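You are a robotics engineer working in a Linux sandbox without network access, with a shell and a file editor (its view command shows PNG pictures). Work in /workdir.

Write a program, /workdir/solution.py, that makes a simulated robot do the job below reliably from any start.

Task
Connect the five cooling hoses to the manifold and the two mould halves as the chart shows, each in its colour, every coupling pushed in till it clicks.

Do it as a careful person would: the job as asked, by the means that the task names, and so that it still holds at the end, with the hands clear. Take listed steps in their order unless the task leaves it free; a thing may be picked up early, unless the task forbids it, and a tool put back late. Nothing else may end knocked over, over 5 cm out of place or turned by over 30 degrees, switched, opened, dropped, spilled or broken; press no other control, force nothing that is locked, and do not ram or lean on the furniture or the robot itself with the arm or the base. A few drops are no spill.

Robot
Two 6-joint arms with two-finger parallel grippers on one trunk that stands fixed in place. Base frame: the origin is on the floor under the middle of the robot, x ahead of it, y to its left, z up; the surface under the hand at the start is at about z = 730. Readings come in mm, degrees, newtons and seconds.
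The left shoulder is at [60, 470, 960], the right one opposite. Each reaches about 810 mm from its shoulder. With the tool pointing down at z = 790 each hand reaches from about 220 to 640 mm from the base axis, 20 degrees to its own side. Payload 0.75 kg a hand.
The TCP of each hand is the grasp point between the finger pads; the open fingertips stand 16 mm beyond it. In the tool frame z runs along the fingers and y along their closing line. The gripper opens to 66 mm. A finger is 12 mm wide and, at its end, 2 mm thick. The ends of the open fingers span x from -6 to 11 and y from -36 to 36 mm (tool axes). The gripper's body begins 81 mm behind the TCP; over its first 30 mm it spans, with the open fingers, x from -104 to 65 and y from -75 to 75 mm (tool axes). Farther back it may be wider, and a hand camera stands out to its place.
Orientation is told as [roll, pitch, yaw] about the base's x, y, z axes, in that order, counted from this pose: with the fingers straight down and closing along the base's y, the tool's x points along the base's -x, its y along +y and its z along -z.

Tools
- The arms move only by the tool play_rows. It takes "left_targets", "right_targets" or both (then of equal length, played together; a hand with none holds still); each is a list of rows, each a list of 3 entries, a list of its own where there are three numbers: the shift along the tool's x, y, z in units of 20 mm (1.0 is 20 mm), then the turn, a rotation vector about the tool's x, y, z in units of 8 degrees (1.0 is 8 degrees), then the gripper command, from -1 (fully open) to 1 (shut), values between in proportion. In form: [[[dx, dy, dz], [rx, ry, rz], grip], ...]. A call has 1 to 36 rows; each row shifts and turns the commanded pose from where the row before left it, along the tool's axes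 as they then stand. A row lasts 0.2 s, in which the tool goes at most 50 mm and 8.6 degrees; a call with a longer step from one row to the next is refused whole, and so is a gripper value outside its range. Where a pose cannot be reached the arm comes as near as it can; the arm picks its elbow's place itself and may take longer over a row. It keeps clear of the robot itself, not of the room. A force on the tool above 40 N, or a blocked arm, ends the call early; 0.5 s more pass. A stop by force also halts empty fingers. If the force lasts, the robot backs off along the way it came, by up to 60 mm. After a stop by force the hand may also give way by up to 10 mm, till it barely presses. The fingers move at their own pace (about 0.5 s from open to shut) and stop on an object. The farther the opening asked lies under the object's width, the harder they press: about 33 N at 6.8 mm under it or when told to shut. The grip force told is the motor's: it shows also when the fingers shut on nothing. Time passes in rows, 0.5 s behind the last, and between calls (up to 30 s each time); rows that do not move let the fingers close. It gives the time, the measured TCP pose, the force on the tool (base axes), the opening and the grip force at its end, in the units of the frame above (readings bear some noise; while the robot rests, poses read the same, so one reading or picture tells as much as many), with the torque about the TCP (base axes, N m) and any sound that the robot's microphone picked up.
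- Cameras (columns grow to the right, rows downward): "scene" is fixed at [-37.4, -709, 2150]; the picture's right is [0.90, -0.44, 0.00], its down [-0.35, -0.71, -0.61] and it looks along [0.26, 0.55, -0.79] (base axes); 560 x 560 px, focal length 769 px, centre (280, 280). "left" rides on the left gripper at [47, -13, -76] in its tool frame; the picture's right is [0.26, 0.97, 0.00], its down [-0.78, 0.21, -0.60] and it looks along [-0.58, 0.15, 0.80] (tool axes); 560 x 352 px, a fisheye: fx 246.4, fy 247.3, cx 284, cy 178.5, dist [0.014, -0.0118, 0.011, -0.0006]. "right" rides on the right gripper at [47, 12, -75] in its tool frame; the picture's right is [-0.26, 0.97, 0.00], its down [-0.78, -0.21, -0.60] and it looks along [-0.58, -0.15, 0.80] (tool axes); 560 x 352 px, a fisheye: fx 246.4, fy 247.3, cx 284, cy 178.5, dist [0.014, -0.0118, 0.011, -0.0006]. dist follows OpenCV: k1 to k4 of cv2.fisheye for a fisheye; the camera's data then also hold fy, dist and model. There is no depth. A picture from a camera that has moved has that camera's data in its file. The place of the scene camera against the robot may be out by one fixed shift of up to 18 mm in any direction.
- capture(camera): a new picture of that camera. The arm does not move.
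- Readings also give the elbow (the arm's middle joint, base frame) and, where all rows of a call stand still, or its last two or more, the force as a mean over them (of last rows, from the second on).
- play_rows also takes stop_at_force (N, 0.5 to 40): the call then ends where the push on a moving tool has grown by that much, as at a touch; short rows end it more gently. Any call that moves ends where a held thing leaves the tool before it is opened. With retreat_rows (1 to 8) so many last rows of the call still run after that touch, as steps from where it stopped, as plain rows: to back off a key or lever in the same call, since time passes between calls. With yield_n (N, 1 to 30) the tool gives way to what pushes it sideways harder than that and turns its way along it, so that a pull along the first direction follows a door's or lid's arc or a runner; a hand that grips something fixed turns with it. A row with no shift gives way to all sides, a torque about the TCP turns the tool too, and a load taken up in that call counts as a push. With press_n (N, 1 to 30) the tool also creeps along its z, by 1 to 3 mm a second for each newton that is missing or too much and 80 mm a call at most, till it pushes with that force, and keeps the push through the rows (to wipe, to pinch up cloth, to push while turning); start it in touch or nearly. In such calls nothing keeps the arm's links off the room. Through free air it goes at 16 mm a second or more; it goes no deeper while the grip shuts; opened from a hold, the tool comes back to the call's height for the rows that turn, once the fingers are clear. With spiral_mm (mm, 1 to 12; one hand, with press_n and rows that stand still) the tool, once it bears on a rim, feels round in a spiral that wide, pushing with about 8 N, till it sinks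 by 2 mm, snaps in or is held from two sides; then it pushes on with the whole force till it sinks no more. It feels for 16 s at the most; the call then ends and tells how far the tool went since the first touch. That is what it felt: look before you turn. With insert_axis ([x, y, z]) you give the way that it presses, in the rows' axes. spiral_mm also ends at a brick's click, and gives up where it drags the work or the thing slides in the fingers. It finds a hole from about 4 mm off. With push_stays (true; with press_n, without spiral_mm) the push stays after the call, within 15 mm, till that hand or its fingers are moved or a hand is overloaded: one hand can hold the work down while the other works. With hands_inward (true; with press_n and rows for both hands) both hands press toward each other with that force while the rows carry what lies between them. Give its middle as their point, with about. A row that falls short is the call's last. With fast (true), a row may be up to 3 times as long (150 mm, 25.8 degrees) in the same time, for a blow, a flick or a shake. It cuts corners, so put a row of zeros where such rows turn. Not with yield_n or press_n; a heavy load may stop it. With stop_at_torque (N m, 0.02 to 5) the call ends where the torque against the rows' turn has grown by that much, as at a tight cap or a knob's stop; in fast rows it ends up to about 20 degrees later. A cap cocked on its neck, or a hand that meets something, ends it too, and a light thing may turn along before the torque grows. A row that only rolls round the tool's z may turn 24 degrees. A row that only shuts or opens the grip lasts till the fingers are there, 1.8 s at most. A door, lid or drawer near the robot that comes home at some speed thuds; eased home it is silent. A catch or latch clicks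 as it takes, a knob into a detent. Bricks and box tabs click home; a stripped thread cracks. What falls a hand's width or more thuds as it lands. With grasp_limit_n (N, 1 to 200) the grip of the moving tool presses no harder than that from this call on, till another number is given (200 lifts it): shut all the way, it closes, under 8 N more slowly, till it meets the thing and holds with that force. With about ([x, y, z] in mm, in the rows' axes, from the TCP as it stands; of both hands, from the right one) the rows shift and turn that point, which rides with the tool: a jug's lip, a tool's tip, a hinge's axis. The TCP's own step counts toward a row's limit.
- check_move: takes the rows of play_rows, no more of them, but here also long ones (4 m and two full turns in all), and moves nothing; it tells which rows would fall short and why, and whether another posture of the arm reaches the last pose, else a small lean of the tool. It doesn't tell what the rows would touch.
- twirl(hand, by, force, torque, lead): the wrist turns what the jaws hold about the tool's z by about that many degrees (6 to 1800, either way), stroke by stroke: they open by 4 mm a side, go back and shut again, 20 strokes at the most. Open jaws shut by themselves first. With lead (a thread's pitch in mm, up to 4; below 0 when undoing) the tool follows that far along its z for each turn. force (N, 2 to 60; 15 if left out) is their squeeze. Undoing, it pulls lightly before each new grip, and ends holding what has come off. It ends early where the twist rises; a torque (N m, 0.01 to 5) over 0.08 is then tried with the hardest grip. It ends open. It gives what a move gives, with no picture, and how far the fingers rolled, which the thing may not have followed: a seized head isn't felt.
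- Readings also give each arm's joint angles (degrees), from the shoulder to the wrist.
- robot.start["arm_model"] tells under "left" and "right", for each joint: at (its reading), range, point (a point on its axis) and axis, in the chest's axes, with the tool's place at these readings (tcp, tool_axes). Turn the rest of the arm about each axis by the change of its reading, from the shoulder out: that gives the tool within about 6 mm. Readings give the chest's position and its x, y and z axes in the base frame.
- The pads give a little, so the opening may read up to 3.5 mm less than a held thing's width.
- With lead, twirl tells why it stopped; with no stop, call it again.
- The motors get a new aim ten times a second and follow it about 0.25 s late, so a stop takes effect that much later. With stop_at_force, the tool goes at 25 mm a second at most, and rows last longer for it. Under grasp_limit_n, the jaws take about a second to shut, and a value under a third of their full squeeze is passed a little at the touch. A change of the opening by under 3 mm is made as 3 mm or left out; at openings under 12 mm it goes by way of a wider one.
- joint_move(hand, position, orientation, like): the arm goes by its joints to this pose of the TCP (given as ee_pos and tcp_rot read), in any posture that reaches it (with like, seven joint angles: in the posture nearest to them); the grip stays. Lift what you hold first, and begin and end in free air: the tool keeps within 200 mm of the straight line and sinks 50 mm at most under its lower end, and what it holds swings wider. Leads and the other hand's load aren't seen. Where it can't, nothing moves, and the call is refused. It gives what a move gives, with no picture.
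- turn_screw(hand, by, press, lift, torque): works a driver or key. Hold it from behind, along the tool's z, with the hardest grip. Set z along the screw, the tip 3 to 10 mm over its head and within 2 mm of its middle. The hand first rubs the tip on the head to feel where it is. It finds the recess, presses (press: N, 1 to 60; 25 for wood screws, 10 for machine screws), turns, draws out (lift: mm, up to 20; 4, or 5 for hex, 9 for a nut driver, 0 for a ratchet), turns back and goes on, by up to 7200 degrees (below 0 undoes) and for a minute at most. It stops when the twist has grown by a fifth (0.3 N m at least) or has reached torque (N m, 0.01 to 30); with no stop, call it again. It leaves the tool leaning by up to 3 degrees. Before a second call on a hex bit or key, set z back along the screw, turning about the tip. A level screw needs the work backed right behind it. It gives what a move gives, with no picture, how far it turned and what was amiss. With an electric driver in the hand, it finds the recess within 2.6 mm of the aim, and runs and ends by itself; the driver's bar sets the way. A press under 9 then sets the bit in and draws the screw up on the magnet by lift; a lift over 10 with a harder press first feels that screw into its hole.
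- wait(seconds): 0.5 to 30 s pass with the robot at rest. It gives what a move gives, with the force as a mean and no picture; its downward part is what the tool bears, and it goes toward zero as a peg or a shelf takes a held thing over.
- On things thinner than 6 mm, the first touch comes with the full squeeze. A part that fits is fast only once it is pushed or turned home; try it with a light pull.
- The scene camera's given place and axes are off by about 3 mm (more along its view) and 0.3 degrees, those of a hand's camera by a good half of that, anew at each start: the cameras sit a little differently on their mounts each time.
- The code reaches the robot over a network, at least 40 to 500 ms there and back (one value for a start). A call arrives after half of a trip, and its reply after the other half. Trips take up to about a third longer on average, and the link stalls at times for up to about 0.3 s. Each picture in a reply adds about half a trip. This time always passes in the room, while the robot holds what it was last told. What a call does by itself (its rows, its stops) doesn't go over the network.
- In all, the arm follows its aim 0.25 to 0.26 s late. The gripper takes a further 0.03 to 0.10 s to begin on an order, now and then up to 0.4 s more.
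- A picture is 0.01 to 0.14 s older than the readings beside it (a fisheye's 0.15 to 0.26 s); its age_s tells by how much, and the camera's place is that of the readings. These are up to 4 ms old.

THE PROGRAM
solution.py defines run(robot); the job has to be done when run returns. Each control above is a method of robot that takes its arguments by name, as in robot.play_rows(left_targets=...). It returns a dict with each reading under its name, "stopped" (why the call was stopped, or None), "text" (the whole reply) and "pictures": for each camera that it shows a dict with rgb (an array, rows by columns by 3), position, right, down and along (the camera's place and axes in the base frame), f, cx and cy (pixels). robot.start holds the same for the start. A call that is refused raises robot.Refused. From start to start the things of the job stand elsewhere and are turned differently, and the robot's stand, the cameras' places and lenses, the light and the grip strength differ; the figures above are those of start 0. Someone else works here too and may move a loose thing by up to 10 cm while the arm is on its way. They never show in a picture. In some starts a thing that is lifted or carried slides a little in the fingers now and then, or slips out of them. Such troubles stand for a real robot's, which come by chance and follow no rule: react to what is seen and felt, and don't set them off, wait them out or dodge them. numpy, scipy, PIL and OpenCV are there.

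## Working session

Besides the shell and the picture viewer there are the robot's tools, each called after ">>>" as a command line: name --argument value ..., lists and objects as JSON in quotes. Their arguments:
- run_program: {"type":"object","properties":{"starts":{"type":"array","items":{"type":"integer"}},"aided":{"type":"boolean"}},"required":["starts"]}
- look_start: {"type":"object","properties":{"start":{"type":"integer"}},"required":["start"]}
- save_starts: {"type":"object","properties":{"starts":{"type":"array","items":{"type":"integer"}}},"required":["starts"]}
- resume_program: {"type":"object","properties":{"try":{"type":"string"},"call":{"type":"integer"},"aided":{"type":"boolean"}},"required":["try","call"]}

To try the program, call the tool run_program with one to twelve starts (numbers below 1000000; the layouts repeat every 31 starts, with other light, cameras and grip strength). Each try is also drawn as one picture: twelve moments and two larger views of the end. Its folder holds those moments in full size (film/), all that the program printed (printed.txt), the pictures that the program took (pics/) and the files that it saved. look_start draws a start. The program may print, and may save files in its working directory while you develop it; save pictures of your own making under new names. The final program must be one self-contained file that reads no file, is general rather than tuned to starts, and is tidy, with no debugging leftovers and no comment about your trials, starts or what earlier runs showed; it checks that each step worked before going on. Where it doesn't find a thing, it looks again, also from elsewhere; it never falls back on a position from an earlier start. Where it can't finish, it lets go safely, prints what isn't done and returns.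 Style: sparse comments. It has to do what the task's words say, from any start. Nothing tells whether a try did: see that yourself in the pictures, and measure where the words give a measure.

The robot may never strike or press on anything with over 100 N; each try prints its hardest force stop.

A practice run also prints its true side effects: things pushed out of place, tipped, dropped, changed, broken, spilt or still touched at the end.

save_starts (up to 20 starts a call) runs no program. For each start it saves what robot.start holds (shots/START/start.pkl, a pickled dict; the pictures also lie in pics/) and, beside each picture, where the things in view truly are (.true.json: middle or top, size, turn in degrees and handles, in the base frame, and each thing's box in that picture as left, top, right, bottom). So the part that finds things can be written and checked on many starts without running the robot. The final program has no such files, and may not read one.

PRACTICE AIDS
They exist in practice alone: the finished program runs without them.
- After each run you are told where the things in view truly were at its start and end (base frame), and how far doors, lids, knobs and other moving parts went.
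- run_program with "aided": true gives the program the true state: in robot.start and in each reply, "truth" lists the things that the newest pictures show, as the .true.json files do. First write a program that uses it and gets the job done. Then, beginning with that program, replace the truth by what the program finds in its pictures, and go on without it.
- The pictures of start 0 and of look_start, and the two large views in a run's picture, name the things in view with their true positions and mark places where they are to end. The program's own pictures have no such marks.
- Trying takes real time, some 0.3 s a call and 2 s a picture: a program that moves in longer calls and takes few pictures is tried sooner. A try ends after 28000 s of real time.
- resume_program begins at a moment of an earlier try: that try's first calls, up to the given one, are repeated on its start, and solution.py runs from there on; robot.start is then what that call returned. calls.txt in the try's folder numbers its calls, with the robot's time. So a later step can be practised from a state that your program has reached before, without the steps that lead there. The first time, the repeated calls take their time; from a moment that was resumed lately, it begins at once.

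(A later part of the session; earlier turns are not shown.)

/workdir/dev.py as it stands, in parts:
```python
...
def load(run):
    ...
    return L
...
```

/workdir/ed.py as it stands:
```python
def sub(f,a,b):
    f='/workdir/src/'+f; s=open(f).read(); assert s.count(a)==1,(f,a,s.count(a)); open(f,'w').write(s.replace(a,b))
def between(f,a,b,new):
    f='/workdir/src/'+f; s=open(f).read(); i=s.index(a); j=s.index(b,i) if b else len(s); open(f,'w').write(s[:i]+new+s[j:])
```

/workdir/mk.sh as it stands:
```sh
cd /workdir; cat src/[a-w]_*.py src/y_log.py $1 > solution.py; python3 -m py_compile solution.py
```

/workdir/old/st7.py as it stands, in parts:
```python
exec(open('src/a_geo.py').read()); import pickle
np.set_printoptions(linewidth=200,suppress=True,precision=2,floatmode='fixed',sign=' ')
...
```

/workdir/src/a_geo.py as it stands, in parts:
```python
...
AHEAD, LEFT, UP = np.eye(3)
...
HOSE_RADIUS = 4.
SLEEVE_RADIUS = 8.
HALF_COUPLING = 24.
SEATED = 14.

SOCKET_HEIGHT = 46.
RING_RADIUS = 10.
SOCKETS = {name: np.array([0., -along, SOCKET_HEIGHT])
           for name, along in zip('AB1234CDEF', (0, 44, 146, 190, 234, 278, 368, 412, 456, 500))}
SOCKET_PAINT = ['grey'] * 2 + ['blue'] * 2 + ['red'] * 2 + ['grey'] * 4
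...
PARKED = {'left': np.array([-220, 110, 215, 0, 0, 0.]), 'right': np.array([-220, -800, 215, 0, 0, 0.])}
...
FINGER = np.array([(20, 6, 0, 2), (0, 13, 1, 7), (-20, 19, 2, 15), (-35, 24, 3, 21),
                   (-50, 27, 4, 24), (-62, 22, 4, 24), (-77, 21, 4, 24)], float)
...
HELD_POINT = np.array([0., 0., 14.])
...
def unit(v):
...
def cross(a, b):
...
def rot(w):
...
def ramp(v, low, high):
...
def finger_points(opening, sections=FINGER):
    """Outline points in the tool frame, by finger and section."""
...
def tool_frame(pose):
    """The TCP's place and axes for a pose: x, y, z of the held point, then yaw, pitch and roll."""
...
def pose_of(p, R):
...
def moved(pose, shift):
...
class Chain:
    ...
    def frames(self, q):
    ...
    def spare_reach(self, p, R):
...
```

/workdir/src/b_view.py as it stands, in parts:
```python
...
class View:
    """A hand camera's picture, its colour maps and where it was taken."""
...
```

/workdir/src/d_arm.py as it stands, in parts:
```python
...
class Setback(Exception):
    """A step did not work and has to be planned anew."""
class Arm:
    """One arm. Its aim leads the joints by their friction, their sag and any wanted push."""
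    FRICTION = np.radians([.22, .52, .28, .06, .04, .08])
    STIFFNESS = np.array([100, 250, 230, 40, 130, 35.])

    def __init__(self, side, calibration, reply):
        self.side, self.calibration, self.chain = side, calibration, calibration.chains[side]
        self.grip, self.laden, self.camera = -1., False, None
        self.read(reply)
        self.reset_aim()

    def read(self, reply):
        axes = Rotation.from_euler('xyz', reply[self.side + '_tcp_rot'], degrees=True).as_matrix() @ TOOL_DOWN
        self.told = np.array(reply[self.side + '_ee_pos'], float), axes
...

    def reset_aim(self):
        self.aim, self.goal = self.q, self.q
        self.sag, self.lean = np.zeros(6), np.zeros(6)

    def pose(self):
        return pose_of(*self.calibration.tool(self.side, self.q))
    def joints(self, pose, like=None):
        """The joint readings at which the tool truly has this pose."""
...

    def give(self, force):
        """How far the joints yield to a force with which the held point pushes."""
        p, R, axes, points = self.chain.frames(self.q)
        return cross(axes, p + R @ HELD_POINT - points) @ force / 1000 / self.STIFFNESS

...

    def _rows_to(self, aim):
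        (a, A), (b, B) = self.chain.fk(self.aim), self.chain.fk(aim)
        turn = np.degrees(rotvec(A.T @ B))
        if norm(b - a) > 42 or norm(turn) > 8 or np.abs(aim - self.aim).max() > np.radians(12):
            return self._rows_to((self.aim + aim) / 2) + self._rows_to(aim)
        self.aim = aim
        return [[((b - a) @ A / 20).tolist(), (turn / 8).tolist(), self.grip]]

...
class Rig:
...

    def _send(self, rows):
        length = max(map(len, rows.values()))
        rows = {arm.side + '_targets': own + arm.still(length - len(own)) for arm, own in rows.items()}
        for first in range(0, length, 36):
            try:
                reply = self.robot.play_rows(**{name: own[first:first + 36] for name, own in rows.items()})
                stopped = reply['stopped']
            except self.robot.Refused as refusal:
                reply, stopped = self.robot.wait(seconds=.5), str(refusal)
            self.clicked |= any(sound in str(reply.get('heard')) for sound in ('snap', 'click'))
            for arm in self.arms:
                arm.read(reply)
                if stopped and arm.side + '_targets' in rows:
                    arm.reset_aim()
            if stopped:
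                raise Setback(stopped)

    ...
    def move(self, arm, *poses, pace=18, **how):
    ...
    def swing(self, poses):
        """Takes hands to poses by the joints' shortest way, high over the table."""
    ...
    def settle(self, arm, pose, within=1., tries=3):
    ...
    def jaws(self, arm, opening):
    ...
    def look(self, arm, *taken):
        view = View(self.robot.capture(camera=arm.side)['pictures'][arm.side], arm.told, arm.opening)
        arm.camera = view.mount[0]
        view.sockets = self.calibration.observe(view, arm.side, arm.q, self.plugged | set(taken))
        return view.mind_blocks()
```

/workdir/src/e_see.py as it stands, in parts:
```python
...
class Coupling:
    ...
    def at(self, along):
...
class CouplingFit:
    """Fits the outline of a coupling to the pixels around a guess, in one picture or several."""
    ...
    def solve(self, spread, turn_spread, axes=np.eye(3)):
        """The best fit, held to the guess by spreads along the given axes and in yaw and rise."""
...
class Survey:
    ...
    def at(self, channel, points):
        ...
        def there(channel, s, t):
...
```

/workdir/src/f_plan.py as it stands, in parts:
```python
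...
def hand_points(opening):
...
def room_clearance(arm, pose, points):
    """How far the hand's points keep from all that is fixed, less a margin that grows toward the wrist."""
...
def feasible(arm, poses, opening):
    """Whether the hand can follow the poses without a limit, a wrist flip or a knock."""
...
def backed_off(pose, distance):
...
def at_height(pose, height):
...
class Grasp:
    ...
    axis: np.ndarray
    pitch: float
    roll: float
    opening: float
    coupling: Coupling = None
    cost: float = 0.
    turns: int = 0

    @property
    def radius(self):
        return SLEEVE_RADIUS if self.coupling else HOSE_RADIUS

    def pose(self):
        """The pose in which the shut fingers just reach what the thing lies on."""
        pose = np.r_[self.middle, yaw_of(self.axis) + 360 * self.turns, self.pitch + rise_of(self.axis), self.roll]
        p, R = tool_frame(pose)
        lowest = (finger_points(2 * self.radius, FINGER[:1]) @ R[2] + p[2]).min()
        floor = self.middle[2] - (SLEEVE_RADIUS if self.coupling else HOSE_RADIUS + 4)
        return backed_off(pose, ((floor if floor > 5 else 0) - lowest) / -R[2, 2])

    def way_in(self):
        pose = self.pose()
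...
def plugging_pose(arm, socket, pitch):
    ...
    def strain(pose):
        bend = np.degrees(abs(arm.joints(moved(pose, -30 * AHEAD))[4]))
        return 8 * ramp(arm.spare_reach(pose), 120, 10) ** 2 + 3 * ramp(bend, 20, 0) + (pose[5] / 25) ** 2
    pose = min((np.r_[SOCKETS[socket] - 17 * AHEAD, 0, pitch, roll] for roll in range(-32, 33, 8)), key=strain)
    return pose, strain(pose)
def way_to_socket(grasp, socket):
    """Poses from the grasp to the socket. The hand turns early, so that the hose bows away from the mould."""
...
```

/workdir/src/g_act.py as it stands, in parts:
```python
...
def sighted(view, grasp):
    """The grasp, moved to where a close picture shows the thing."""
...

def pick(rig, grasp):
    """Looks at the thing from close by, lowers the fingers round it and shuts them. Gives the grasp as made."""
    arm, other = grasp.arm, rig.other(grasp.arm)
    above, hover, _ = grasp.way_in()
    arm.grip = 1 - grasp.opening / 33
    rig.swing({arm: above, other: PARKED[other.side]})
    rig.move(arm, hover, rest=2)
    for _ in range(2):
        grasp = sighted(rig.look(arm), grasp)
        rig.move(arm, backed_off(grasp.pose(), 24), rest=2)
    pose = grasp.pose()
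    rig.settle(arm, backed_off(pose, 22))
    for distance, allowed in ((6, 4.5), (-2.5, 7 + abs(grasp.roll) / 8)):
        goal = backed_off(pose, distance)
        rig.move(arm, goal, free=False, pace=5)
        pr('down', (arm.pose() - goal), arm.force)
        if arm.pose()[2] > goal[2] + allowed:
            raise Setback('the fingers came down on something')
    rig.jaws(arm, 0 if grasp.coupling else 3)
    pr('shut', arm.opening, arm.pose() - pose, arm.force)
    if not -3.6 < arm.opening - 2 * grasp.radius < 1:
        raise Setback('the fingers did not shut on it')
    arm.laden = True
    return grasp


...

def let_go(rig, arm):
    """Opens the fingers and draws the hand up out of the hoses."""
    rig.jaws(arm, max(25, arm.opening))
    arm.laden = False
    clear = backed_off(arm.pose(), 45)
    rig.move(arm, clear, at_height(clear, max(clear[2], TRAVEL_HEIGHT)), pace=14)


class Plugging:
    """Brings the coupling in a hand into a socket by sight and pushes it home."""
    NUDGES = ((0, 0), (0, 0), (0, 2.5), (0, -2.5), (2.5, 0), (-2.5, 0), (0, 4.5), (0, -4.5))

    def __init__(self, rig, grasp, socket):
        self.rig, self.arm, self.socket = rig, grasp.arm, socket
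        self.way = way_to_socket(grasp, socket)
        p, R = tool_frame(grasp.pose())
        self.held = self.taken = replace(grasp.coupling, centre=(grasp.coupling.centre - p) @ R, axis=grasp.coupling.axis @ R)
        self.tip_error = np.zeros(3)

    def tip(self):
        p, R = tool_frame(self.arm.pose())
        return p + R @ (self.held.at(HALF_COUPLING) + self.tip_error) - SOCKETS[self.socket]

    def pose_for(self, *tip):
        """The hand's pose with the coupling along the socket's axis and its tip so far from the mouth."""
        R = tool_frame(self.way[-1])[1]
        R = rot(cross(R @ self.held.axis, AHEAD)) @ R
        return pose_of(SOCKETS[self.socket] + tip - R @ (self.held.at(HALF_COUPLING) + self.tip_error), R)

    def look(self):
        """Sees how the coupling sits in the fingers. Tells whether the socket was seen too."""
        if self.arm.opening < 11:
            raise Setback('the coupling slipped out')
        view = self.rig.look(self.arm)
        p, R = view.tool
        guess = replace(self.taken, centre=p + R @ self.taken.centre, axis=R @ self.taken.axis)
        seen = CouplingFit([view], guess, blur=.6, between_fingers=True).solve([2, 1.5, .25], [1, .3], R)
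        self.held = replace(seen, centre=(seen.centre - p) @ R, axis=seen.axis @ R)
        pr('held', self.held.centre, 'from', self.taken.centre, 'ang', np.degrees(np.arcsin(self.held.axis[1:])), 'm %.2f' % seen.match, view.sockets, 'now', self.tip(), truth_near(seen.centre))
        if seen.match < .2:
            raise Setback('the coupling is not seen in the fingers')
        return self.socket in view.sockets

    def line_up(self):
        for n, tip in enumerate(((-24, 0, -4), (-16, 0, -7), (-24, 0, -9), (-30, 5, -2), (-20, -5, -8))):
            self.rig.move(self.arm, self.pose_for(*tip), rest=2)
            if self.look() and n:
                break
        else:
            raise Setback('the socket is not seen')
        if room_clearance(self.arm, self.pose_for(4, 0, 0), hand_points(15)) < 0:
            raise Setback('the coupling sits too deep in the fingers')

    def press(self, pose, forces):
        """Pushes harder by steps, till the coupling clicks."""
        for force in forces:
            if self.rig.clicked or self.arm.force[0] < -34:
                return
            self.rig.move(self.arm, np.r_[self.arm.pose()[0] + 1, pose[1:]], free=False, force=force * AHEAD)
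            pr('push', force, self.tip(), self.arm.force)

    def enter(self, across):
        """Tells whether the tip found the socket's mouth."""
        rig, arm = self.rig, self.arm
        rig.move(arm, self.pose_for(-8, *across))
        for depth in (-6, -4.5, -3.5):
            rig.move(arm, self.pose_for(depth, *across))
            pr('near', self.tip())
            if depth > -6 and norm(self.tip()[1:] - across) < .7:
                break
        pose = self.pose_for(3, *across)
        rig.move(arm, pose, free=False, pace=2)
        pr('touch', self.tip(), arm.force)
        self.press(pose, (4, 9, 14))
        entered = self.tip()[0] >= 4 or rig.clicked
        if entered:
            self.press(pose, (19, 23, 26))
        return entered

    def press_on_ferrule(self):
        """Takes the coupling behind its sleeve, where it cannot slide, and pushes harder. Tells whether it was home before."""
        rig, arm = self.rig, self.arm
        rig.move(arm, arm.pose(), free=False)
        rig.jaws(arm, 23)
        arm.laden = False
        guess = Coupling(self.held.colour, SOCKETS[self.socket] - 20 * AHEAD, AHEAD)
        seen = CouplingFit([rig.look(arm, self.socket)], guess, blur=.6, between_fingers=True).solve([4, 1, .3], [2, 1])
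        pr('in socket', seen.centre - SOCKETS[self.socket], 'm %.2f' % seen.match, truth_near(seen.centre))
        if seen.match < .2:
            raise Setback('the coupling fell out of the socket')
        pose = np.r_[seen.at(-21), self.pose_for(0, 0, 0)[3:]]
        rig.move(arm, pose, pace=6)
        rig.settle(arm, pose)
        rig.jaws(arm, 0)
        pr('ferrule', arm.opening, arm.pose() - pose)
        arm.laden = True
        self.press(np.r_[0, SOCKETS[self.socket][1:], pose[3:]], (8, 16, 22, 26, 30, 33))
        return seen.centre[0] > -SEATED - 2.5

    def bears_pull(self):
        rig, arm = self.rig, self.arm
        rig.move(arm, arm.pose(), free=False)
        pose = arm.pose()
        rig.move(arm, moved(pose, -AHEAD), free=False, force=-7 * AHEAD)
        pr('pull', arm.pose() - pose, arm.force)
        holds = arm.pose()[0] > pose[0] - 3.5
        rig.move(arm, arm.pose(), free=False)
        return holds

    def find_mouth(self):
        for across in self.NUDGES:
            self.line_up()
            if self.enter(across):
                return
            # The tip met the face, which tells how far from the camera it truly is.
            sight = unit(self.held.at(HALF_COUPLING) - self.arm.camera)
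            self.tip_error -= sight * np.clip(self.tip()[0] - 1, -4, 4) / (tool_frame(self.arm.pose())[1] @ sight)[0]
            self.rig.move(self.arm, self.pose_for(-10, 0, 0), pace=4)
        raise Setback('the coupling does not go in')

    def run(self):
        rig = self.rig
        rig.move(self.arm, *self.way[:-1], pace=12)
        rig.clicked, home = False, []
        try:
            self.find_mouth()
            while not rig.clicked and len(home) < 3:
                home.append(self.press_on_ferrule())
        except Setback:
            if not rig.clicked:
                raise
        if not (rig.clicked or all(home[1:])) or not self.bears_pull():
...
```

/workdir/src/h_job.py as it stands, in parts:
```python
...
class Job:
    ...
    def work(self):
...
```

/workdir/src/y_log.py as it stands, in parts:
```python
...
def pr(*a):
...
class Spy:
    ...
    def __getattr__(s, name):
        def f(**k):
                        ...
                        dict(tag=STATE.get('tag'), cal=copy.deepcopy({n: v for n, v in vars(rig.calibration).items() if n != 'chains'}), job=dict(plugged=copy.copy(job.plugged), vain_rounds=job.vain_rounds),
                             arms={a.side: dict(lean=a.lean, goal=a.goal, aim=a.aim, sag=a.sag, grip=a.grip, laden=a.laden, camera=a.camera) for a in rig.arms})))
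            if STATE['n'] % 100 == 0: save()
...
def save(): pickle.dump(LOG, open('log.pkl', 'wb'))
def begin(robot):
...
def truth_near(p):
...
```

```bash
cd /workdir && cp -r src old/src_2145 && cat > /tmp/e1.py <<'EOF'
from ed import *
sub('a_geo.py', "SEATED = 14.\n", "SEATED = 14.\nLATCH_DEPTH = 14.\n")
sub('a_geo.py', "RING_RADIUS = 10.\n", "RING_RADIUS = 10.\nMOUTH = np.array([-1., 0., -1.1])\n")
sub('d_arm.py', """        self.read(reply)
        self.reset_aim()

    def read""", """        self.read(reply)
        self.aim, self.sag, self.lean = self.q, np.zeros(6), np.zeros(6)

    def read""")
sub('d_arm.py', """    def reset_aim(self):
        self.aim, self.goal = self.q, self.q
        self.sag, self.lean = np.zeros(6), np.zeros(6)

""", "")
between('d_arm.py', "    def give(self, force):", "    def _rows_to", '''    def give(self, force, q):
        """How far the joints yield to a force with which the held point pushes."""
        p, R, axes, points = self.chain.frames(q)
        return cross(axes, p + R @ HELD_POINT - points) @ force / 1000 / self.STIFFNESS

    def hardest_push(self, q):
        """The push toward the sockets beyond which the arm would count as blocked."""
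        return self.MOST_LEAD / np.abs(self.give(AHEAD, q)).max()

    def rows(self, path, force):
        rows, last, give = [], self.q, self.give(force, self.q)
        for q in path:
            goal = np.clip(q, *self.chain.limits)
            going = np.abs(goal - last) > np.radians(.04)
            self.lean = np.where(going, np.sign(goal - last), self.lean)
            last = np.where(going, goal, last)
            rows += self._rows_to(goal + self.sag + self.lean * self.FRICTION + give)
        return rows

''')
sub('d_arm.py', "    STIFFNESS = np.array([100, 250, 230, 40, 130, 35.])\n", "    STIFFNESS = np.array([100, 250, 230, 40, 130, 35.])\n    MOST_LEAD = np.radians(6.6)\n")
sub('d_arm.py', "                    arm.reset_aim()\n", "                    arm.aim = arm.q\n")
sub('d_arm.py', """            self.clicked |= any(sound in str(reply.get('heard')) for sound in ('snap', 'click'))
""", """            self._listen(reply)
""")
sub('d_arm.py', """    def _send(self, rows):""", """    def _listen(self, reply):
        self.clicked |= any(sound in str(reply.get('heard')) for sound in ('snap', 'click'))

    def _send(self, rows):""")
sub('d_arm.py', """        view = View(self.robot.capture(camera=arm.side)['pictures'][arm.side], arm.told, arm.opening)
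""", """        reply = self.robot.capture(camera=arm.side)
        self._listen(reply)
        view = View(reply['pictures'][arm.side], arm.told, arm.opening)
""")
sub('y_log.py', "lean=a.lean, goal=a.goal, ", "lean=a.lean, ")

sub('f_plan.py', """        lowest = (finger_points(2 * self.radius, FINGER[:1]) @ R[2] + p[2]).min()
        floor = self.middle[2] - (SLEEVE_RADIUS if self.coupling else HOSE_RADIUS + 4)
        return backed_off(pose, ((floor if floor > 5 else 0) - lowest) / -R[2, 2])
""", """        lowest = (finger_points(2 * self.radius, FINGER[:1]) @ R[2] + p[2]).min()
        floor = 0 if self.grounded and not self.coupling else self.middle[2] - SLEEVE_RADIUS
        return backed_off(pose, (floor - lowest) / -R[2, 2])
""")
sub('f_plan.py', """    def pose(self):
        \"\"\"The pose in which the shut""", """    @property
    def grounded(self):
        return self.middle[2] < SLEEVE_RADIUS + 5

    def pose(self):
        \"\"\"The pose in which the shut""")
sub('f_plan.py', """        bend = np.degrees(abs(arm.joints(moved(pose, -30 * AHEAD))[4]))
        return 8 * ramp(arm.spare_reach(pose), 120, 10) ** 2 + 3 * ramp(bend, 20, 0) + (pose[5] / 25) ** 2
""", """        q = arm.joints(moved(pose, -30 * AHEAD))
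        return (8 * ramp(arm.spare_reach(pose), 120, 10) ** 2 + 3 * ramp(np.degrees(abs(q[4])), 20, 0)
                + 3 * ramp(arm.hardest_push(q), 27, 20) + (pose[5] / 25) ** 2)
""")

between('g_act.py', "def pick(rig, grasp):", "def let_go", '''def touch_down(rig, arm, pose, start, beyond):
    """Lowers the fingers by steps till they bear on something or are so far beyond the pose. Gives their height over it."""
    height = np.inf
    for distance in np.arange(start, -beyond - 10, -3.):
        rig.move(arm, backed_off(pose, distance), free=False, pace=5)
        last, height = height, arm.pose()[2] - pose[2]
        pr('down', distance, arm.pose() - pose, arm.force)
        if last - height < 1.2 or height < -beyond:
            break
    return height


def pick(rig, grasp):
    """Looks at the thing from close by, lowers the fingers round it and shuts them. Gives the grasp as made."""
    arm, other = grasp.arm, rig.other(grasp.arm)
    above, hover, _ = grasp.way_in()
    arm.grip = 1 - grasp.opening / 33
    rig.swing({arm: above, other: PARKED[other.side]})
    rig.move(arm, hover, rest=2)
    for _ in range(2):
        grasp = sighted(rig.look(arm), grasp)
        rig.move(arm, backed_off(grasp.pose(), 24), rest=2)
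    pose = grasp.pose()
    rig.settle(arm, backed_off(pose, 22))
    if touch_down(rig, arm, pose, 5, 5 if grasp.grounded else -1) > 4.5 + abs(grasp.roll) / 8:
        raise Setback('the fingers came down on something')
    rig.jaws(arm, 0 if grasp.coupling else 3)
    pr('shut', arm.opening, arm.pose() - pose, arm.force)
    if not -3.6 < arm.opening - 2 * grasp.radius < 1:
        raise Setback('the fingers did not shut on it')
    arm.laden = True
    return grasp


def lower(rig, arm):
    """Lowers a hand by steps, till the fingers are on the table or on what lies there."""
    pose = arm.pose()
    for height in (22, 15, 9):
        rig.move(arm, at_height(pose, height), free=False, pace=8)
        if arm.pose()[2] > height + 4:
            return


''')

between('g_act.py', "class Plugging:", None, '''class Plugging:
    """Brings the coupling in a hand into a socket by sight and pushes it home."""
    NUDGES = ((0, 0), (0, 0), (0, -2.6), (0, 2.6), (2.6, 0), (-2.6, 0), (0, 0))
    LOOKOUTS = ((-24, 0, 0), (-28, 0, -5), (-20, 2, 3), (-32, -3, 2), (-18, 0, -6))
    ROCKING = np.array([(0, 0, 1), (0, 0, -1), (0, 0, 0), (0, 1, 0), (0, -1, 0), (0, 0, 0)])

    def __init__(self, rig, grasp, socket):
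        self.rig, self.arm, self.socket = rig, grasp.arm, socket
        self.mouth = SOCKETS[socket] + MOUTH
        self.way = way_to_socket(grasp, socket)
        p, R = tool_frame(grasp.pose() if grasp.grounded else np.r_[self.arm.pose()[:3], grasp.pose()[3:]])
        centre = (grasp.coupling.centre - p) @ R * [1, 0, 1]
        self.held = self.taken = replace(grasp.coupling, centre=centre, axis=grasp.coupling.axis @ R)
        # The far finger hides less of the coupling, which so seems to lie toward it.
        self.tip_error = .06 * self.arm.camera * LEFT

    def tip(self):
        p, R = tool_frame(self.arm.pose())
        return p + R @ (self.held.at(HALF_COUPLING) + self.tip_error) - self.mouth

    def pose_for(self, *tip):
        """The hand's pose with the coupling along the socket's axis and its tip so far from the mouth."""
        R = tool_frame(self.way[-1])[1]
        R = rot(cross(R @ self.held.axis, AHEAD)) @ R
        return pose_of(self.mouth + tip - R @ (self.held.at(HALF_COUPLING) + self.tip_error), R)

    def look_from(self, tip):
        """A picture with the tip at about this place, where the near finger leaves the socket in sight."""
        tip = rot(AHEAD * np.radians(self.way[-1][5])) @ (tip + .3 * self.arm.camera * LEFT)
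        self.rig.move(self.arm, self.pose_for(*tip), rest=2)
        if self.arm.opening < 11:
            raise Setback('the coupling slipped out')
        return self.rig.look(self.arm)

    def see_coupling(self):
        """Sees against the table how the coupling sits in the fingers."""
        view = self.look_from((-46, 0, -10))
        p, R = view.tool
        seen = replace(self.taken, centre=p + R @ self.taken.centre, axis=R @ self.taken.axis)
        axes = np.c_[seen.axis, R[:, 1], cross(seen.axis, R[:, 1])]
        seen = CouplingFit([view], seen, blur=.6, between_fingers=True).solve([4, 1.5, .3], [1, 6], axes)
        self.held = replace(seen, centre=(seen.centre - p) @ R, axis=seen.axis @ R)
        pr('held', self.held.centre, 'from', self.taken.centre, 'ang', np.degrees(np.arcsin(self.held.axis[1:])), '%.0f' % np.degrees(np.arcsin(self.taken.axis[2])), 'm %.2f' % seen.match, view.sockets, 'now', self.tip(), truth_near(seen.centre))
        if seen.match < .3:
            raise Setback('the coupling is not seen in the fingers')
        if not feasible(self.arm, [self.pose_for(-30, 0, 0)], 15, self.pose_for(8, 0, 0)):
            raise Setback('the coupling sits badly in the fingers')

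    def see_socket(self):
        for n, tip in enumerate(self.LOOKOUTS):
            sockets = self.look_from(tip).sockets
            pr('rings', sockets, self.tip())
            if self.socket in sockets or sockets and n >= 2:
                return
        raise Setback('the socket is not seen')

    def push(self, pose, force):
        """Pushes toward the socket and rocks the hand about a pose, so that the coupling does not jam."""
        arm = self.arm
        pose = np.r_[arm.pose()[0] + 1, pose[1:]]
        rocking = [moved(pose, step * (.6 + force / 11) + n / 6 * AHEAD) for n, step in enumerate(self.ROCKING)]
        with suppress(Setback):
            self.rig.move(arm, *rocking, moved(pose, 1.5 * AHEAD), free=False, force=min(force, arm.hardest_push(arm.q)) * AHEAD)
        pr('push', force, self.tip(), arm.force)

    def relax(self):
        self.rig.move(self.arm, self.arm.pose(), free=False)

    def enter(self, across):
        """Tells whether the tip found the socket's mouth, and then pushes on till it clicks or the fingers slide."""
        rig, arm = self.rig, self.arm
        for depth in (-14, -8, -3.5):
            rig.move(arm, self.pose_for(depth, *across))
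        pr('near', self.tip())
        rig.move(arm, self.pose_for(4, *across), free=False, pace=2)
        pr('touch', self.tip(), arm.force)
        pose, depths = self.pose_for(0, *(self.tip()[1:] + across) / 2), []
        for force in (6, 10, 13, 16, 19, 22, 24):
            self.push(pose, force)
            depths.append(self.tip()[0])
            missed = len(depths) == 3 and depths[2] < min(6.5, depths[0] + 2) and not rig.clicked
            if missed or rig.clicked or depths[-1] > LATCH_DEPTH + 1:
                break
        self.relax()
        return not missed

    def find_mouth(self):
        for across in self.NUDGES:
            self.see_coupling()
            self.see_socket()
            if self.enter(across):
                return
            # The tip met the face, which tells how far from the camera it truly is.
            sight = unit(self.held.at(HALF_COUPLING) - self.arm.camera)
            self.tip_error -= sight * np.clip(self.tip()[0] - .5, -4, 4) / (tool_frame(self.arm.pose())[1] @ sight)[0]
            pr('missed', self.tip_error)
            self.rig.move(self.arm, self.pose_for(-12, 0, 0), pace=4)
        raise Setback('the coupling does not go in')

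    def push_from_behind(self):
        """Takes the coupling behind its sleeve, where it cannot slide, and pushes harder."""
        rig, arm = self.rig, self.arm
        behind = min(self.tip()[0], 8.5) - 2 * HALF_COUPLING
        pose = np.r_[self.mouth + behind * AHEAD, self.pose_for(0, 0, 0)[3:]]
        pose = backed_off(pose, -3)
        rig.jaws(arm, 23)
        arm.laden = False
        rig.move(arm, pose, pace=6)
        rig.settle(arm, pose)
        rig.jaws(arm, 0)
        pr('ferrule', arm.opening, arm.pose() - pose)
        arm.laden = arm.opening > 4
        if not arm.laden:
            raise Setback('the coupling fell out of the socket')
        for force in (10, 16, 20, 23, 26, 28, 30):
            if rig.clicked or arm.pose()[0] > pose[0] + 16:
                break
            self.push(pose, force)
        self.relax()

    def comes_out(self):
        """Pulls at a coupling that was not heard to click."""
        pose = self.arm.pose()
        for force in (6, 12, 17):
            self.rig.move(self.arm, moved(pose, -2 * AHEAD), free=False, force=-force * AHEAD)
            pr('pull', self.arm.pose() - pose, self.arm.force)
            if self.arm.pose()[0] < pose[0] - 6:
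                return True
        self.relax()
        return False

    def run(self):
        rig = self.rig
        rig.move(self.arm, *self.way[:-1], pace=12)
        rig.clicked = False
        try:
            self.find_mouth()
            if not rig.clicked:
                self.push_from_behind()
        except Setback:
            if not rig.clicked:
                raise
        if not rig.clicked and self.comes_out():
            raise Setback('the coupling does not latch')
        rig.plugged.add(self.socket)
        self.arm.laden = False
''')
sub('g_act.py', """        if not feasible(self.arm, [self.pose_for(-30, 0, 0)], 15, self.pose_for(8, 0, 0)):
""", """        if room_clearance(self.arm, self.pose_for(8, 0, 0), hand_points(15)) < 0 or self.arm.spare_reach(self.pose_for(8, 0, 0)) < 5:
""")
EOF
python3 /tmp/e1.py && grep -n "reset_aim\|\.goal" src/[a-y]_*.py *.py; cat src/z_run.py; sh mk.sh src/z_run.py
python3 - <<'EOF'
import json,numpy as np
for s in range(31):
    T=json.load(open('/workdir/shots/%d/pics/000_scene.true.json'%s))['things']
    names=sorted(set(t['name'] for t in T))
    if s==0: print(names); print([t for t in T if 'manifold' in t['name']][:1])
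EOF
```

```text
solution.py:453:        self.reset_aim()
solution.py:464:    def reset_aim(self):
solution.py:465:        self.aim, self.goal = self.q, self.q
solution.py:501:            self.goal = np.clip(q, *self.chain.limits)
solution.py:502:            going = np.abs(self.goal - last) > np.radians(.04)
solution.py:503:            self.lean = np.where(going, np.sign(self.goal - last), self.lean)
solution.py:504:            last = np.where(going, self.goal, last)
solution.py:505:            rows += self._rows_to(self.goal + self.sag + self.lean * self.FRICTION + give)
solution.py:550:                    arm.reset_aim()
solution.py:1451:                             arms={a.side: dict(lean=a.lean, goal=a.goal, aim=a.aim, sag=a.sag, grip=a.grip, laden=a.laden, camera=a.camera) for a in rig.arms})))
def run(robot):
    job = begin(robot)
    try:
        job.work()
        pr('END', sorted(job.plugged))
    except Exception: pr(traceback.format_exc())
    finally: save()
['blue hose', 'blue hose coupling', 'green riser block', 'red hose', 'red hose coupling', 'yellow hose', 'yellow hose coupling']
[]
```

```bash
cd /workdir && cat > src/z_run.py <<'EOF'
def run(robot):
    job = begin(robot); job.ROUNDS = 20
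    try:
        job.work()
        pr('END', sorted(job.plugged))
    except Exception: pr(traceback.format_exc())
    finally: save()
EOF
sh mk.sh src/z_run.py
```

```text
(no output)
```

>>> run_program --starts '[1,7]' --aided true

```text
start 1: the program ran to its end; ended at 1071 s after 544 calls; force stops 0; side effects: none; picture: runs/019_start1/film.png
truly, at the start (base frame, mm): blue hose middle [290.0, 245.0, 734.0]; blue hose coupling middle [299.0, 479.0, 738.0], turned 178.0 degrees; blue hose coupling middle [284.0, 11.0, 738.0], turned -2.0 degrees; blue hose middle [341.0, 71.0, 734.0]; blue hose coupling middle [330.0, 305.0, 738.0], turned -177.0 degrees; blue hose coupling middle [355.0, -162.0, 738.0], turned 3.0 degrees; red hose middle [350.0, 243.0, 735.0]; red hose coupling middle [344.0, 477.0, 738.0], turned -178.0 degrees; red hose coupling middle [358.0, 9.0, 738.0], turned 2.0 degrees; red hose middle [398.0, 151.0, 735.0]; red hose coupling middle [403.0, 385.0, 738.0], turned 179.0 degrees; red hose coupling middle [395.0, -83.0, 738.0], turned -1.0 degrees; yellow hose middle [462.0, 104.0, 735.0]; yellow hose coupling middle [450.0, 253.0, 738.0], turned 5.0 degrees; yellow hose coupling middle [475.0, -44.0, 738.0], turned -174.0 degrees; green riser block middle [320.0, -295.0, 755.0], turned -90.0 degrees
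truly, at the end (base frame, mm): blue hose middle [383.0, 325.0, 770.0]; blue hose coupling middle [497.0, 422.0, 775.0], turned 89.0 degrees; blue hose coupling middle [496.0, 275.0, 775.0], turned 93.0 degrees; blue hose middle [390.0, 111.0, 764.0]; blue hose coupling middle [497.0, 231.0, 775.0], turned 88.0 degrees; blue hose coupling middle [497.0, 54.0, 775.0], turned 94.0 degrees; red hose middle [395.0, 246.0, 766.0]; red hose coupling middle [497.0, 377.0, 775.0], turned 90.0 degrees; red hose coupling middle [496.0, 187.0, 774.0], turned 101.0 degrees; red hose middle [402.0, 28.0, 767.0]; red hose coupling middle [497.0, 145.0, 775.0], turned -95.0 degrees; red hose coupling middle [497.0, -78.0, 775.0], turned 98.0 degrees; yellow hose middle [416.0, -3.0, 765.0]; yellow hose coupling middle [497.0, 12.0, 775.0], turned 88.0 degrees; yellow hose coupling middle [497.0, -33.0, 775.0], turned 91.0 degrees; green riser block middle [410.0, -295.0, 755.0], turned -90.0 degrees
Setback: it is not where it was
Setback: it is not where it was

start 7: the program ran to its end; ended at 1261 s after 757 calls; force stops 1, the hardest at 40 N; side effects: none; picture: runs/019_start7/film.png
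truly, at the start (base frame, mm): blue hose middle [284.0, 123.0, 734.0]; blue hose coupling middle [283.0, 357.0, 738.0], turned -179.0 degrees; blue hose coupling middle [289.0, -111.0, 738.0], turned 1.0 degrees; blue hose middle [324.0, 157.0, 734.0]; blue hose coupling middle [322.0, 391.0, 738.0], turned -179.0 degrees; blue hose coupling middle [329.0, -77.0, 738.0], turned 1.0 degrees; red hose middle [474.0, 124.0, 735.0]; red hose coupling middle [476.0, 358.0, 738.0], turned 180.0 degrees; red hose coupling middle [475.0, -110.0, 738.0], turned 0.0 degrees; red hose middle [383.0, 136.0, 735.0]; red hose coupling middle [393.0, 370.0, 738.0], turned 178.0 degrees; red hose coupling middle [377.0, -97.0, 738.0], turned -2.0 degrees; yellow hose middle [423.0, 150.0, 735.0]; yellow hose coupling middle [426.0, 299.0, 738.0], turned -2.0 degrees; yellow hose coupling middle [419.0, 1.0, 738.0], turned 179.0 degrees; green riser block middle [320.0, -345.0, 755.0], turned -90.0 degrees
truly, at the end (base frame, mm): blue hose middle [402.0, 43.0, 777.0]; blue hose coupling middle [494.0, 181.0, 775.0], turned -87.0 degrees; blue hose coupling middle [496.0, 4.0, 774.0], turned -102.0 degrees; blue hose middle [377.0, 295.0, 757.0]; blue hose coupling middle [497.0, 372.0, 775.0], turned 88.0 degrees; blue hose coupling middle [497.0, 226.0, 775.0], turned -89.0 degrees; red hose middle [384.0, -8.0, 758.0]; red hose coupling middle [497.0, 94.0, 775.0], turned 84.0 degrees; red hose coupling middle [497.0, -127.0, 775.0], turned 90.0 degrees; red hose middle [381.0, 230.0, 754.0]; red hose coupling middle [497.0, 328.0, 775.0], turned 88.0 degrees; red hose coupling middle [497.0, 138.0, 774.0], turned -155.0 degrees; yellow hose middle [415.0, -68.0, 770.0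]; yellow hose coupling middle [497.0, -39.0, 775.0], turned -89.0 degrees; yellow hose coupling middle [497.0, -83.0, 774.0], turned -86.0 degrees; green riser block middle [410.0, -345.0, 755.0], turned -90.0 degrees
Setback: stopped in row 1 (left hand): the force on the tool passed its limit at 40 N (the readings are from after the stop); the commanded pose is now the measured one
Setback: the coupling is not seen in the fingers
Setback: stopped in row 1 (right hand): the arm was blocked; the commanded pose is now the measured one
Setback: the fingers did not shut on it
Setback: the fingers did not shut on it
```

```bash
cd /workdir; python3 st.py 019_start1 019_start7; grep -E "SETBACK|SHIFT|END|PLUG" runs/019_start1/out.txt | cut -c1-170; echo; grep -E "SETBACK|SHIFT|END|PLUG" runs/019_start7/out.txt | cut -c1-170
```

```text
== 019_start1
26 b 2 l: |T(0,-1,0) 6:3.6 10:7.8 13:9.1 16:10.0 SNAP 19:13.8
65 b C l: |T(-2,-1,-2) 6:2.5 10:5.6 13:6.1 16:6.5 19:6.7 22:7.7 24:8.3 F9 10:-12.6 16:-11.6 SNAP 20:-7.0
118 r B l: |T(1,-0,-1) 6:3.7 10:8.0 13:9.9 16:10.8 SNAP 19:14.7
160 r 3 l: |T(-1,-2,-2) 6:-0.9 10:-0.5 13:-0.4 |T(3,-0,0) 6:5.0 10:9.2 13:10.2 16:10.7 SNAP 19:14.9
214 b A l: |T(-1,-0,-3) 6:-1.0 10:-0.9 13:-0.8 |T(2,0,-1) 6:5.9 10:9.9 13:11.4 SNAP 16:15.4
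268 b 1 l: |T(-2,1,-4) 6:-1.5 10:-1.4 13:-1.2 |T(3,0,-0) 6:4.6 10:8.7 13:10.5 16:11.3 SNAP 19:15.9
321 r F r: |T(4,1,0) 6:7.7 10:9.9 13:11.0 16:11.5 19:12.1 22:14.8 SNAP 24:19.7
401 r 4 l: |T(-2,-1,-3) 6:0.3 10:1.2 13:1.9 |T(-2,-1,-2) 6:0.3 10:0.8 13:3.6 16:3.9 19:4.4 22:7.5 SNAP 24:13.1
458 y E l: |T(1,-2,1) 6:3.0 10:7.7 13:9.5 SNAP 16:13.9
500 y D l: |T(2,-2,-1) 6:5.2 10:8.5 13:9.1 16:9.5 19:10.8 22:12.8 SNAP 24:19.3
== 019_start7
26 r B l: |T(3,-1,-0) 6:4.8 10:7.2 13:7.4 16:8.3 19:9.2 22:10.0 24:10.6 F5 10:-10.8 16:-9.5 SNAP 20:-4.9
78 r 3 l: |T(1,-1,0) 6:3.1 10:6.8 13:7.7 16:8.2 19:9.0 22:9.3 24:10.0 F8 10:-11.2 16:-10.4 SNAP 20:-6.5
132 b A l: |T(2,-1,-0) 6:7.1 10:9.0 13:10.3 16:10.8 SNAP 19:14.6
173 b 1 l: |T(2,-1,0) 6:4.9 10:8.8 13:9.7 16:10.0 19:10.3 22:11.0 SNAP 24:14.7
216 r F r: |T(2,2,0) 6:4.3 10:7.5 13:8.0 16:9.0 19:9.7 SNAP 22:15.2
290 r 4 l: |T(2,-1,0) 6:4.5 10:7.8 13:8.9 16:9.6 19:10.0 22:10.4 24:11.2 F8 10:-10.0 16:-9.8 SNAP 20:-5.6
368 b C r: |T(2,1,-0) 6:5.0 10:8.8 13:10.5 SNAP 16:15.1
407 b 2 l: |T(2,-1,-0) 6:5.2 10:9.3 13:10.6 16:11.0 SNAP 19:15.1
483 y E r: |T(4,0,-1) 6:6.5 10:9.7 13:9.8 16:9.9 19:10.1 22:10.2 24:10.5 F9 10:-7.4 16:-6.2 20:-5.4 SNAP 23:-1.2
536 y D r: |T(2,1,-0) 6:5.6 10:8.7 13:11.4 16:11.8 19:12.0 22:12.5 24:14.5 F10 10:0.7 16:1.2 20:1.6 23:1.8 26:2.0 28:2.4 30:2.7 !t hand): the arm was blocked
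712 y D r: |T(1,2,0) 6:3.7 10:7.5 13:9.1 16:9.8 19:10.6 SNAP 22:14.7
26 PLUG blue 2 left [-178.1 -122.     8.8   92.5   21.     0. ] 25.0 cpu 11
65 PLUG blue C left [-175.2 -542.9   10.1  -82.2   27.3    7. ] 30.0 cpu 22
118 PLUG red B left [-165.4   49.9    8.5   91.8   20.9    0. ] 30.0 cpu 33
160 PLUG red 3 left [-160.9 -391.2    9.2  -75.2   20.     7. ] 30.0 cpu 41
214 PLUG blue A left [-210.8   50.9    8.5   87.8   20.2    0. ] 30.0 cpu 52
268 PLUG blue 1 left [-254.3 -330.7    9.7 -101.6   20.1   -7. ] 30.0 cpu 62
321 PLUG red F right [-112.4 -498.8   10.   -91.3   21.1   14. ] 30.0 cpu 72
367 PLUG red 4 left [-148.2 -153.     8.8   73.5   32.1    0. ] 30.0 cpu 80
370 SETBACK it is not where it was
384 PLUG red 4 left [-148.2 -153.9   10.    73.7   32.5    7. ] 30.0 cpu 87
387 SETBACK it is not where it was
401 PLUG red 4 left [-148.1 -153.7    9.8   73.6   32.2   -7. ] 30.0 cpu 94
458 PLUG yellow E left [ -33.1 -460.5   10.9  -86.    22.4   14. ] 30.0 cpu 101
500 PLUG yellow D left [-168.6 -262.2    9.3   84.3   21.7    0. ] 21.0 cpu 110
544 END ['1', '2', '3', '4', 'A', 'B', 'C', 'D', 'E', 'F']

26 PLUG red B left [-118.8   -8.4   11.9   87.5   21.3    0. ] 30.0 cpu 12
78 PLUG red 3 left [-156.9 -405.     9.5  -81.6   20.9    0. ] 25.0 cpu 25
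132 PLUG blue A left [-188.9   11.7   11.7   90.3   20.7    0. ] 30.0 cpu 36
173 PLUG blue 1 left [-206.5 -347.7    7.3  -89.7   19.9    0. ] 25.0 cpu 45
216 PLUG red F right [ -33.5 -477.1   12.1  -90.3   21.3   20. ] 30.0 cpu 55
259 SHIFT red 1 left False [-118.1 -257.6    7.7   66.2   20.     0. ] 22.0 by [-138.4 -303.6   85.    66.2   20.     0. ] to [-210.  -370.    30.    81.2   20.     0. ] 
290 PLUG red 4 left [-213.7 -251.8   11.2   66.5   18.2   20. ] 30.0 cpu 77
341 PLUG blue 2 left [-226.9  -21.5   10.9   89.4   19.6    0. ] 30.0 cpu 87
354 SETBACK stopped in row 1 (left hand): the force on the tool passed its limit at 40 N (the readings are from after the stop); the commanded pose is now the measured on
368 PLUG blue C right [-218.4 -478.4    8.1  -88.8   21.3    0. ] 30.0 cpu 95
407 PLUG blue 2 left [-237.6  -31.3   11.8   94.9   20.3    7. ] 30.0 cpu 103
450 PLUG yellow E left [ -90.1 -363.7   11.5  -86.1   33.8    7. ] 30.0 cpu 110
464 SETBACK the coupling is not seen in the fingers
483 PLUG yellow E right [ -59.6 -454.6    8.7  -19.3   18.9    0. ] 30.0 cpu 117
536 PLUG yellow D right [-284.2 -430.8   -4.2  166.2   21.5    0. ] 30.0 cpu 123
586 SETBACK stopped in row 1 (right hand): the arm was blocked; the commanded pose is now the measured one
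602 PLUG yellow D right [ -76.4 -401.6   27.8   13.1    9.8    7. ] 21.0 cpu 131
613 SETBACK the fingers did not shut on it
627 SHIFT yellow 1 right False [-158.  -461.7    8.9  139.4  -10.5  -26. ] 13.0 by [-140.2 -494.    85.   139.4    0.     0. ] to [ -90.  -520.    30.   154.4    0.     0
659 SHIFT yellow 1 right False [-177.5 -410.6   27.1   77.   -10.1  -13. ] 17.0 by [-185.9 -417.6   85.    77.    20.     0. ] to [-225. -415.   30.   77.   20.    0.] cp
669 SETBACK the fingers did not shut on it
683 SHIFT yellow 1 right False [-137.8 -498.9   25.   154.2   35.9    0. ] 17.0 by [ -86.  -524.    85.   154.2   20.     0. ] to [ -90.  -535.    30.   154.2   20.     0
712 PLUG yellow D right [-142.8 -369.3   13.4   80.3    3.9    7. ] 25.0 cpu 177
757 END ['1', '2', '3', '4', 'A', 'B', 'C', 'D', 'E', 'F']
```

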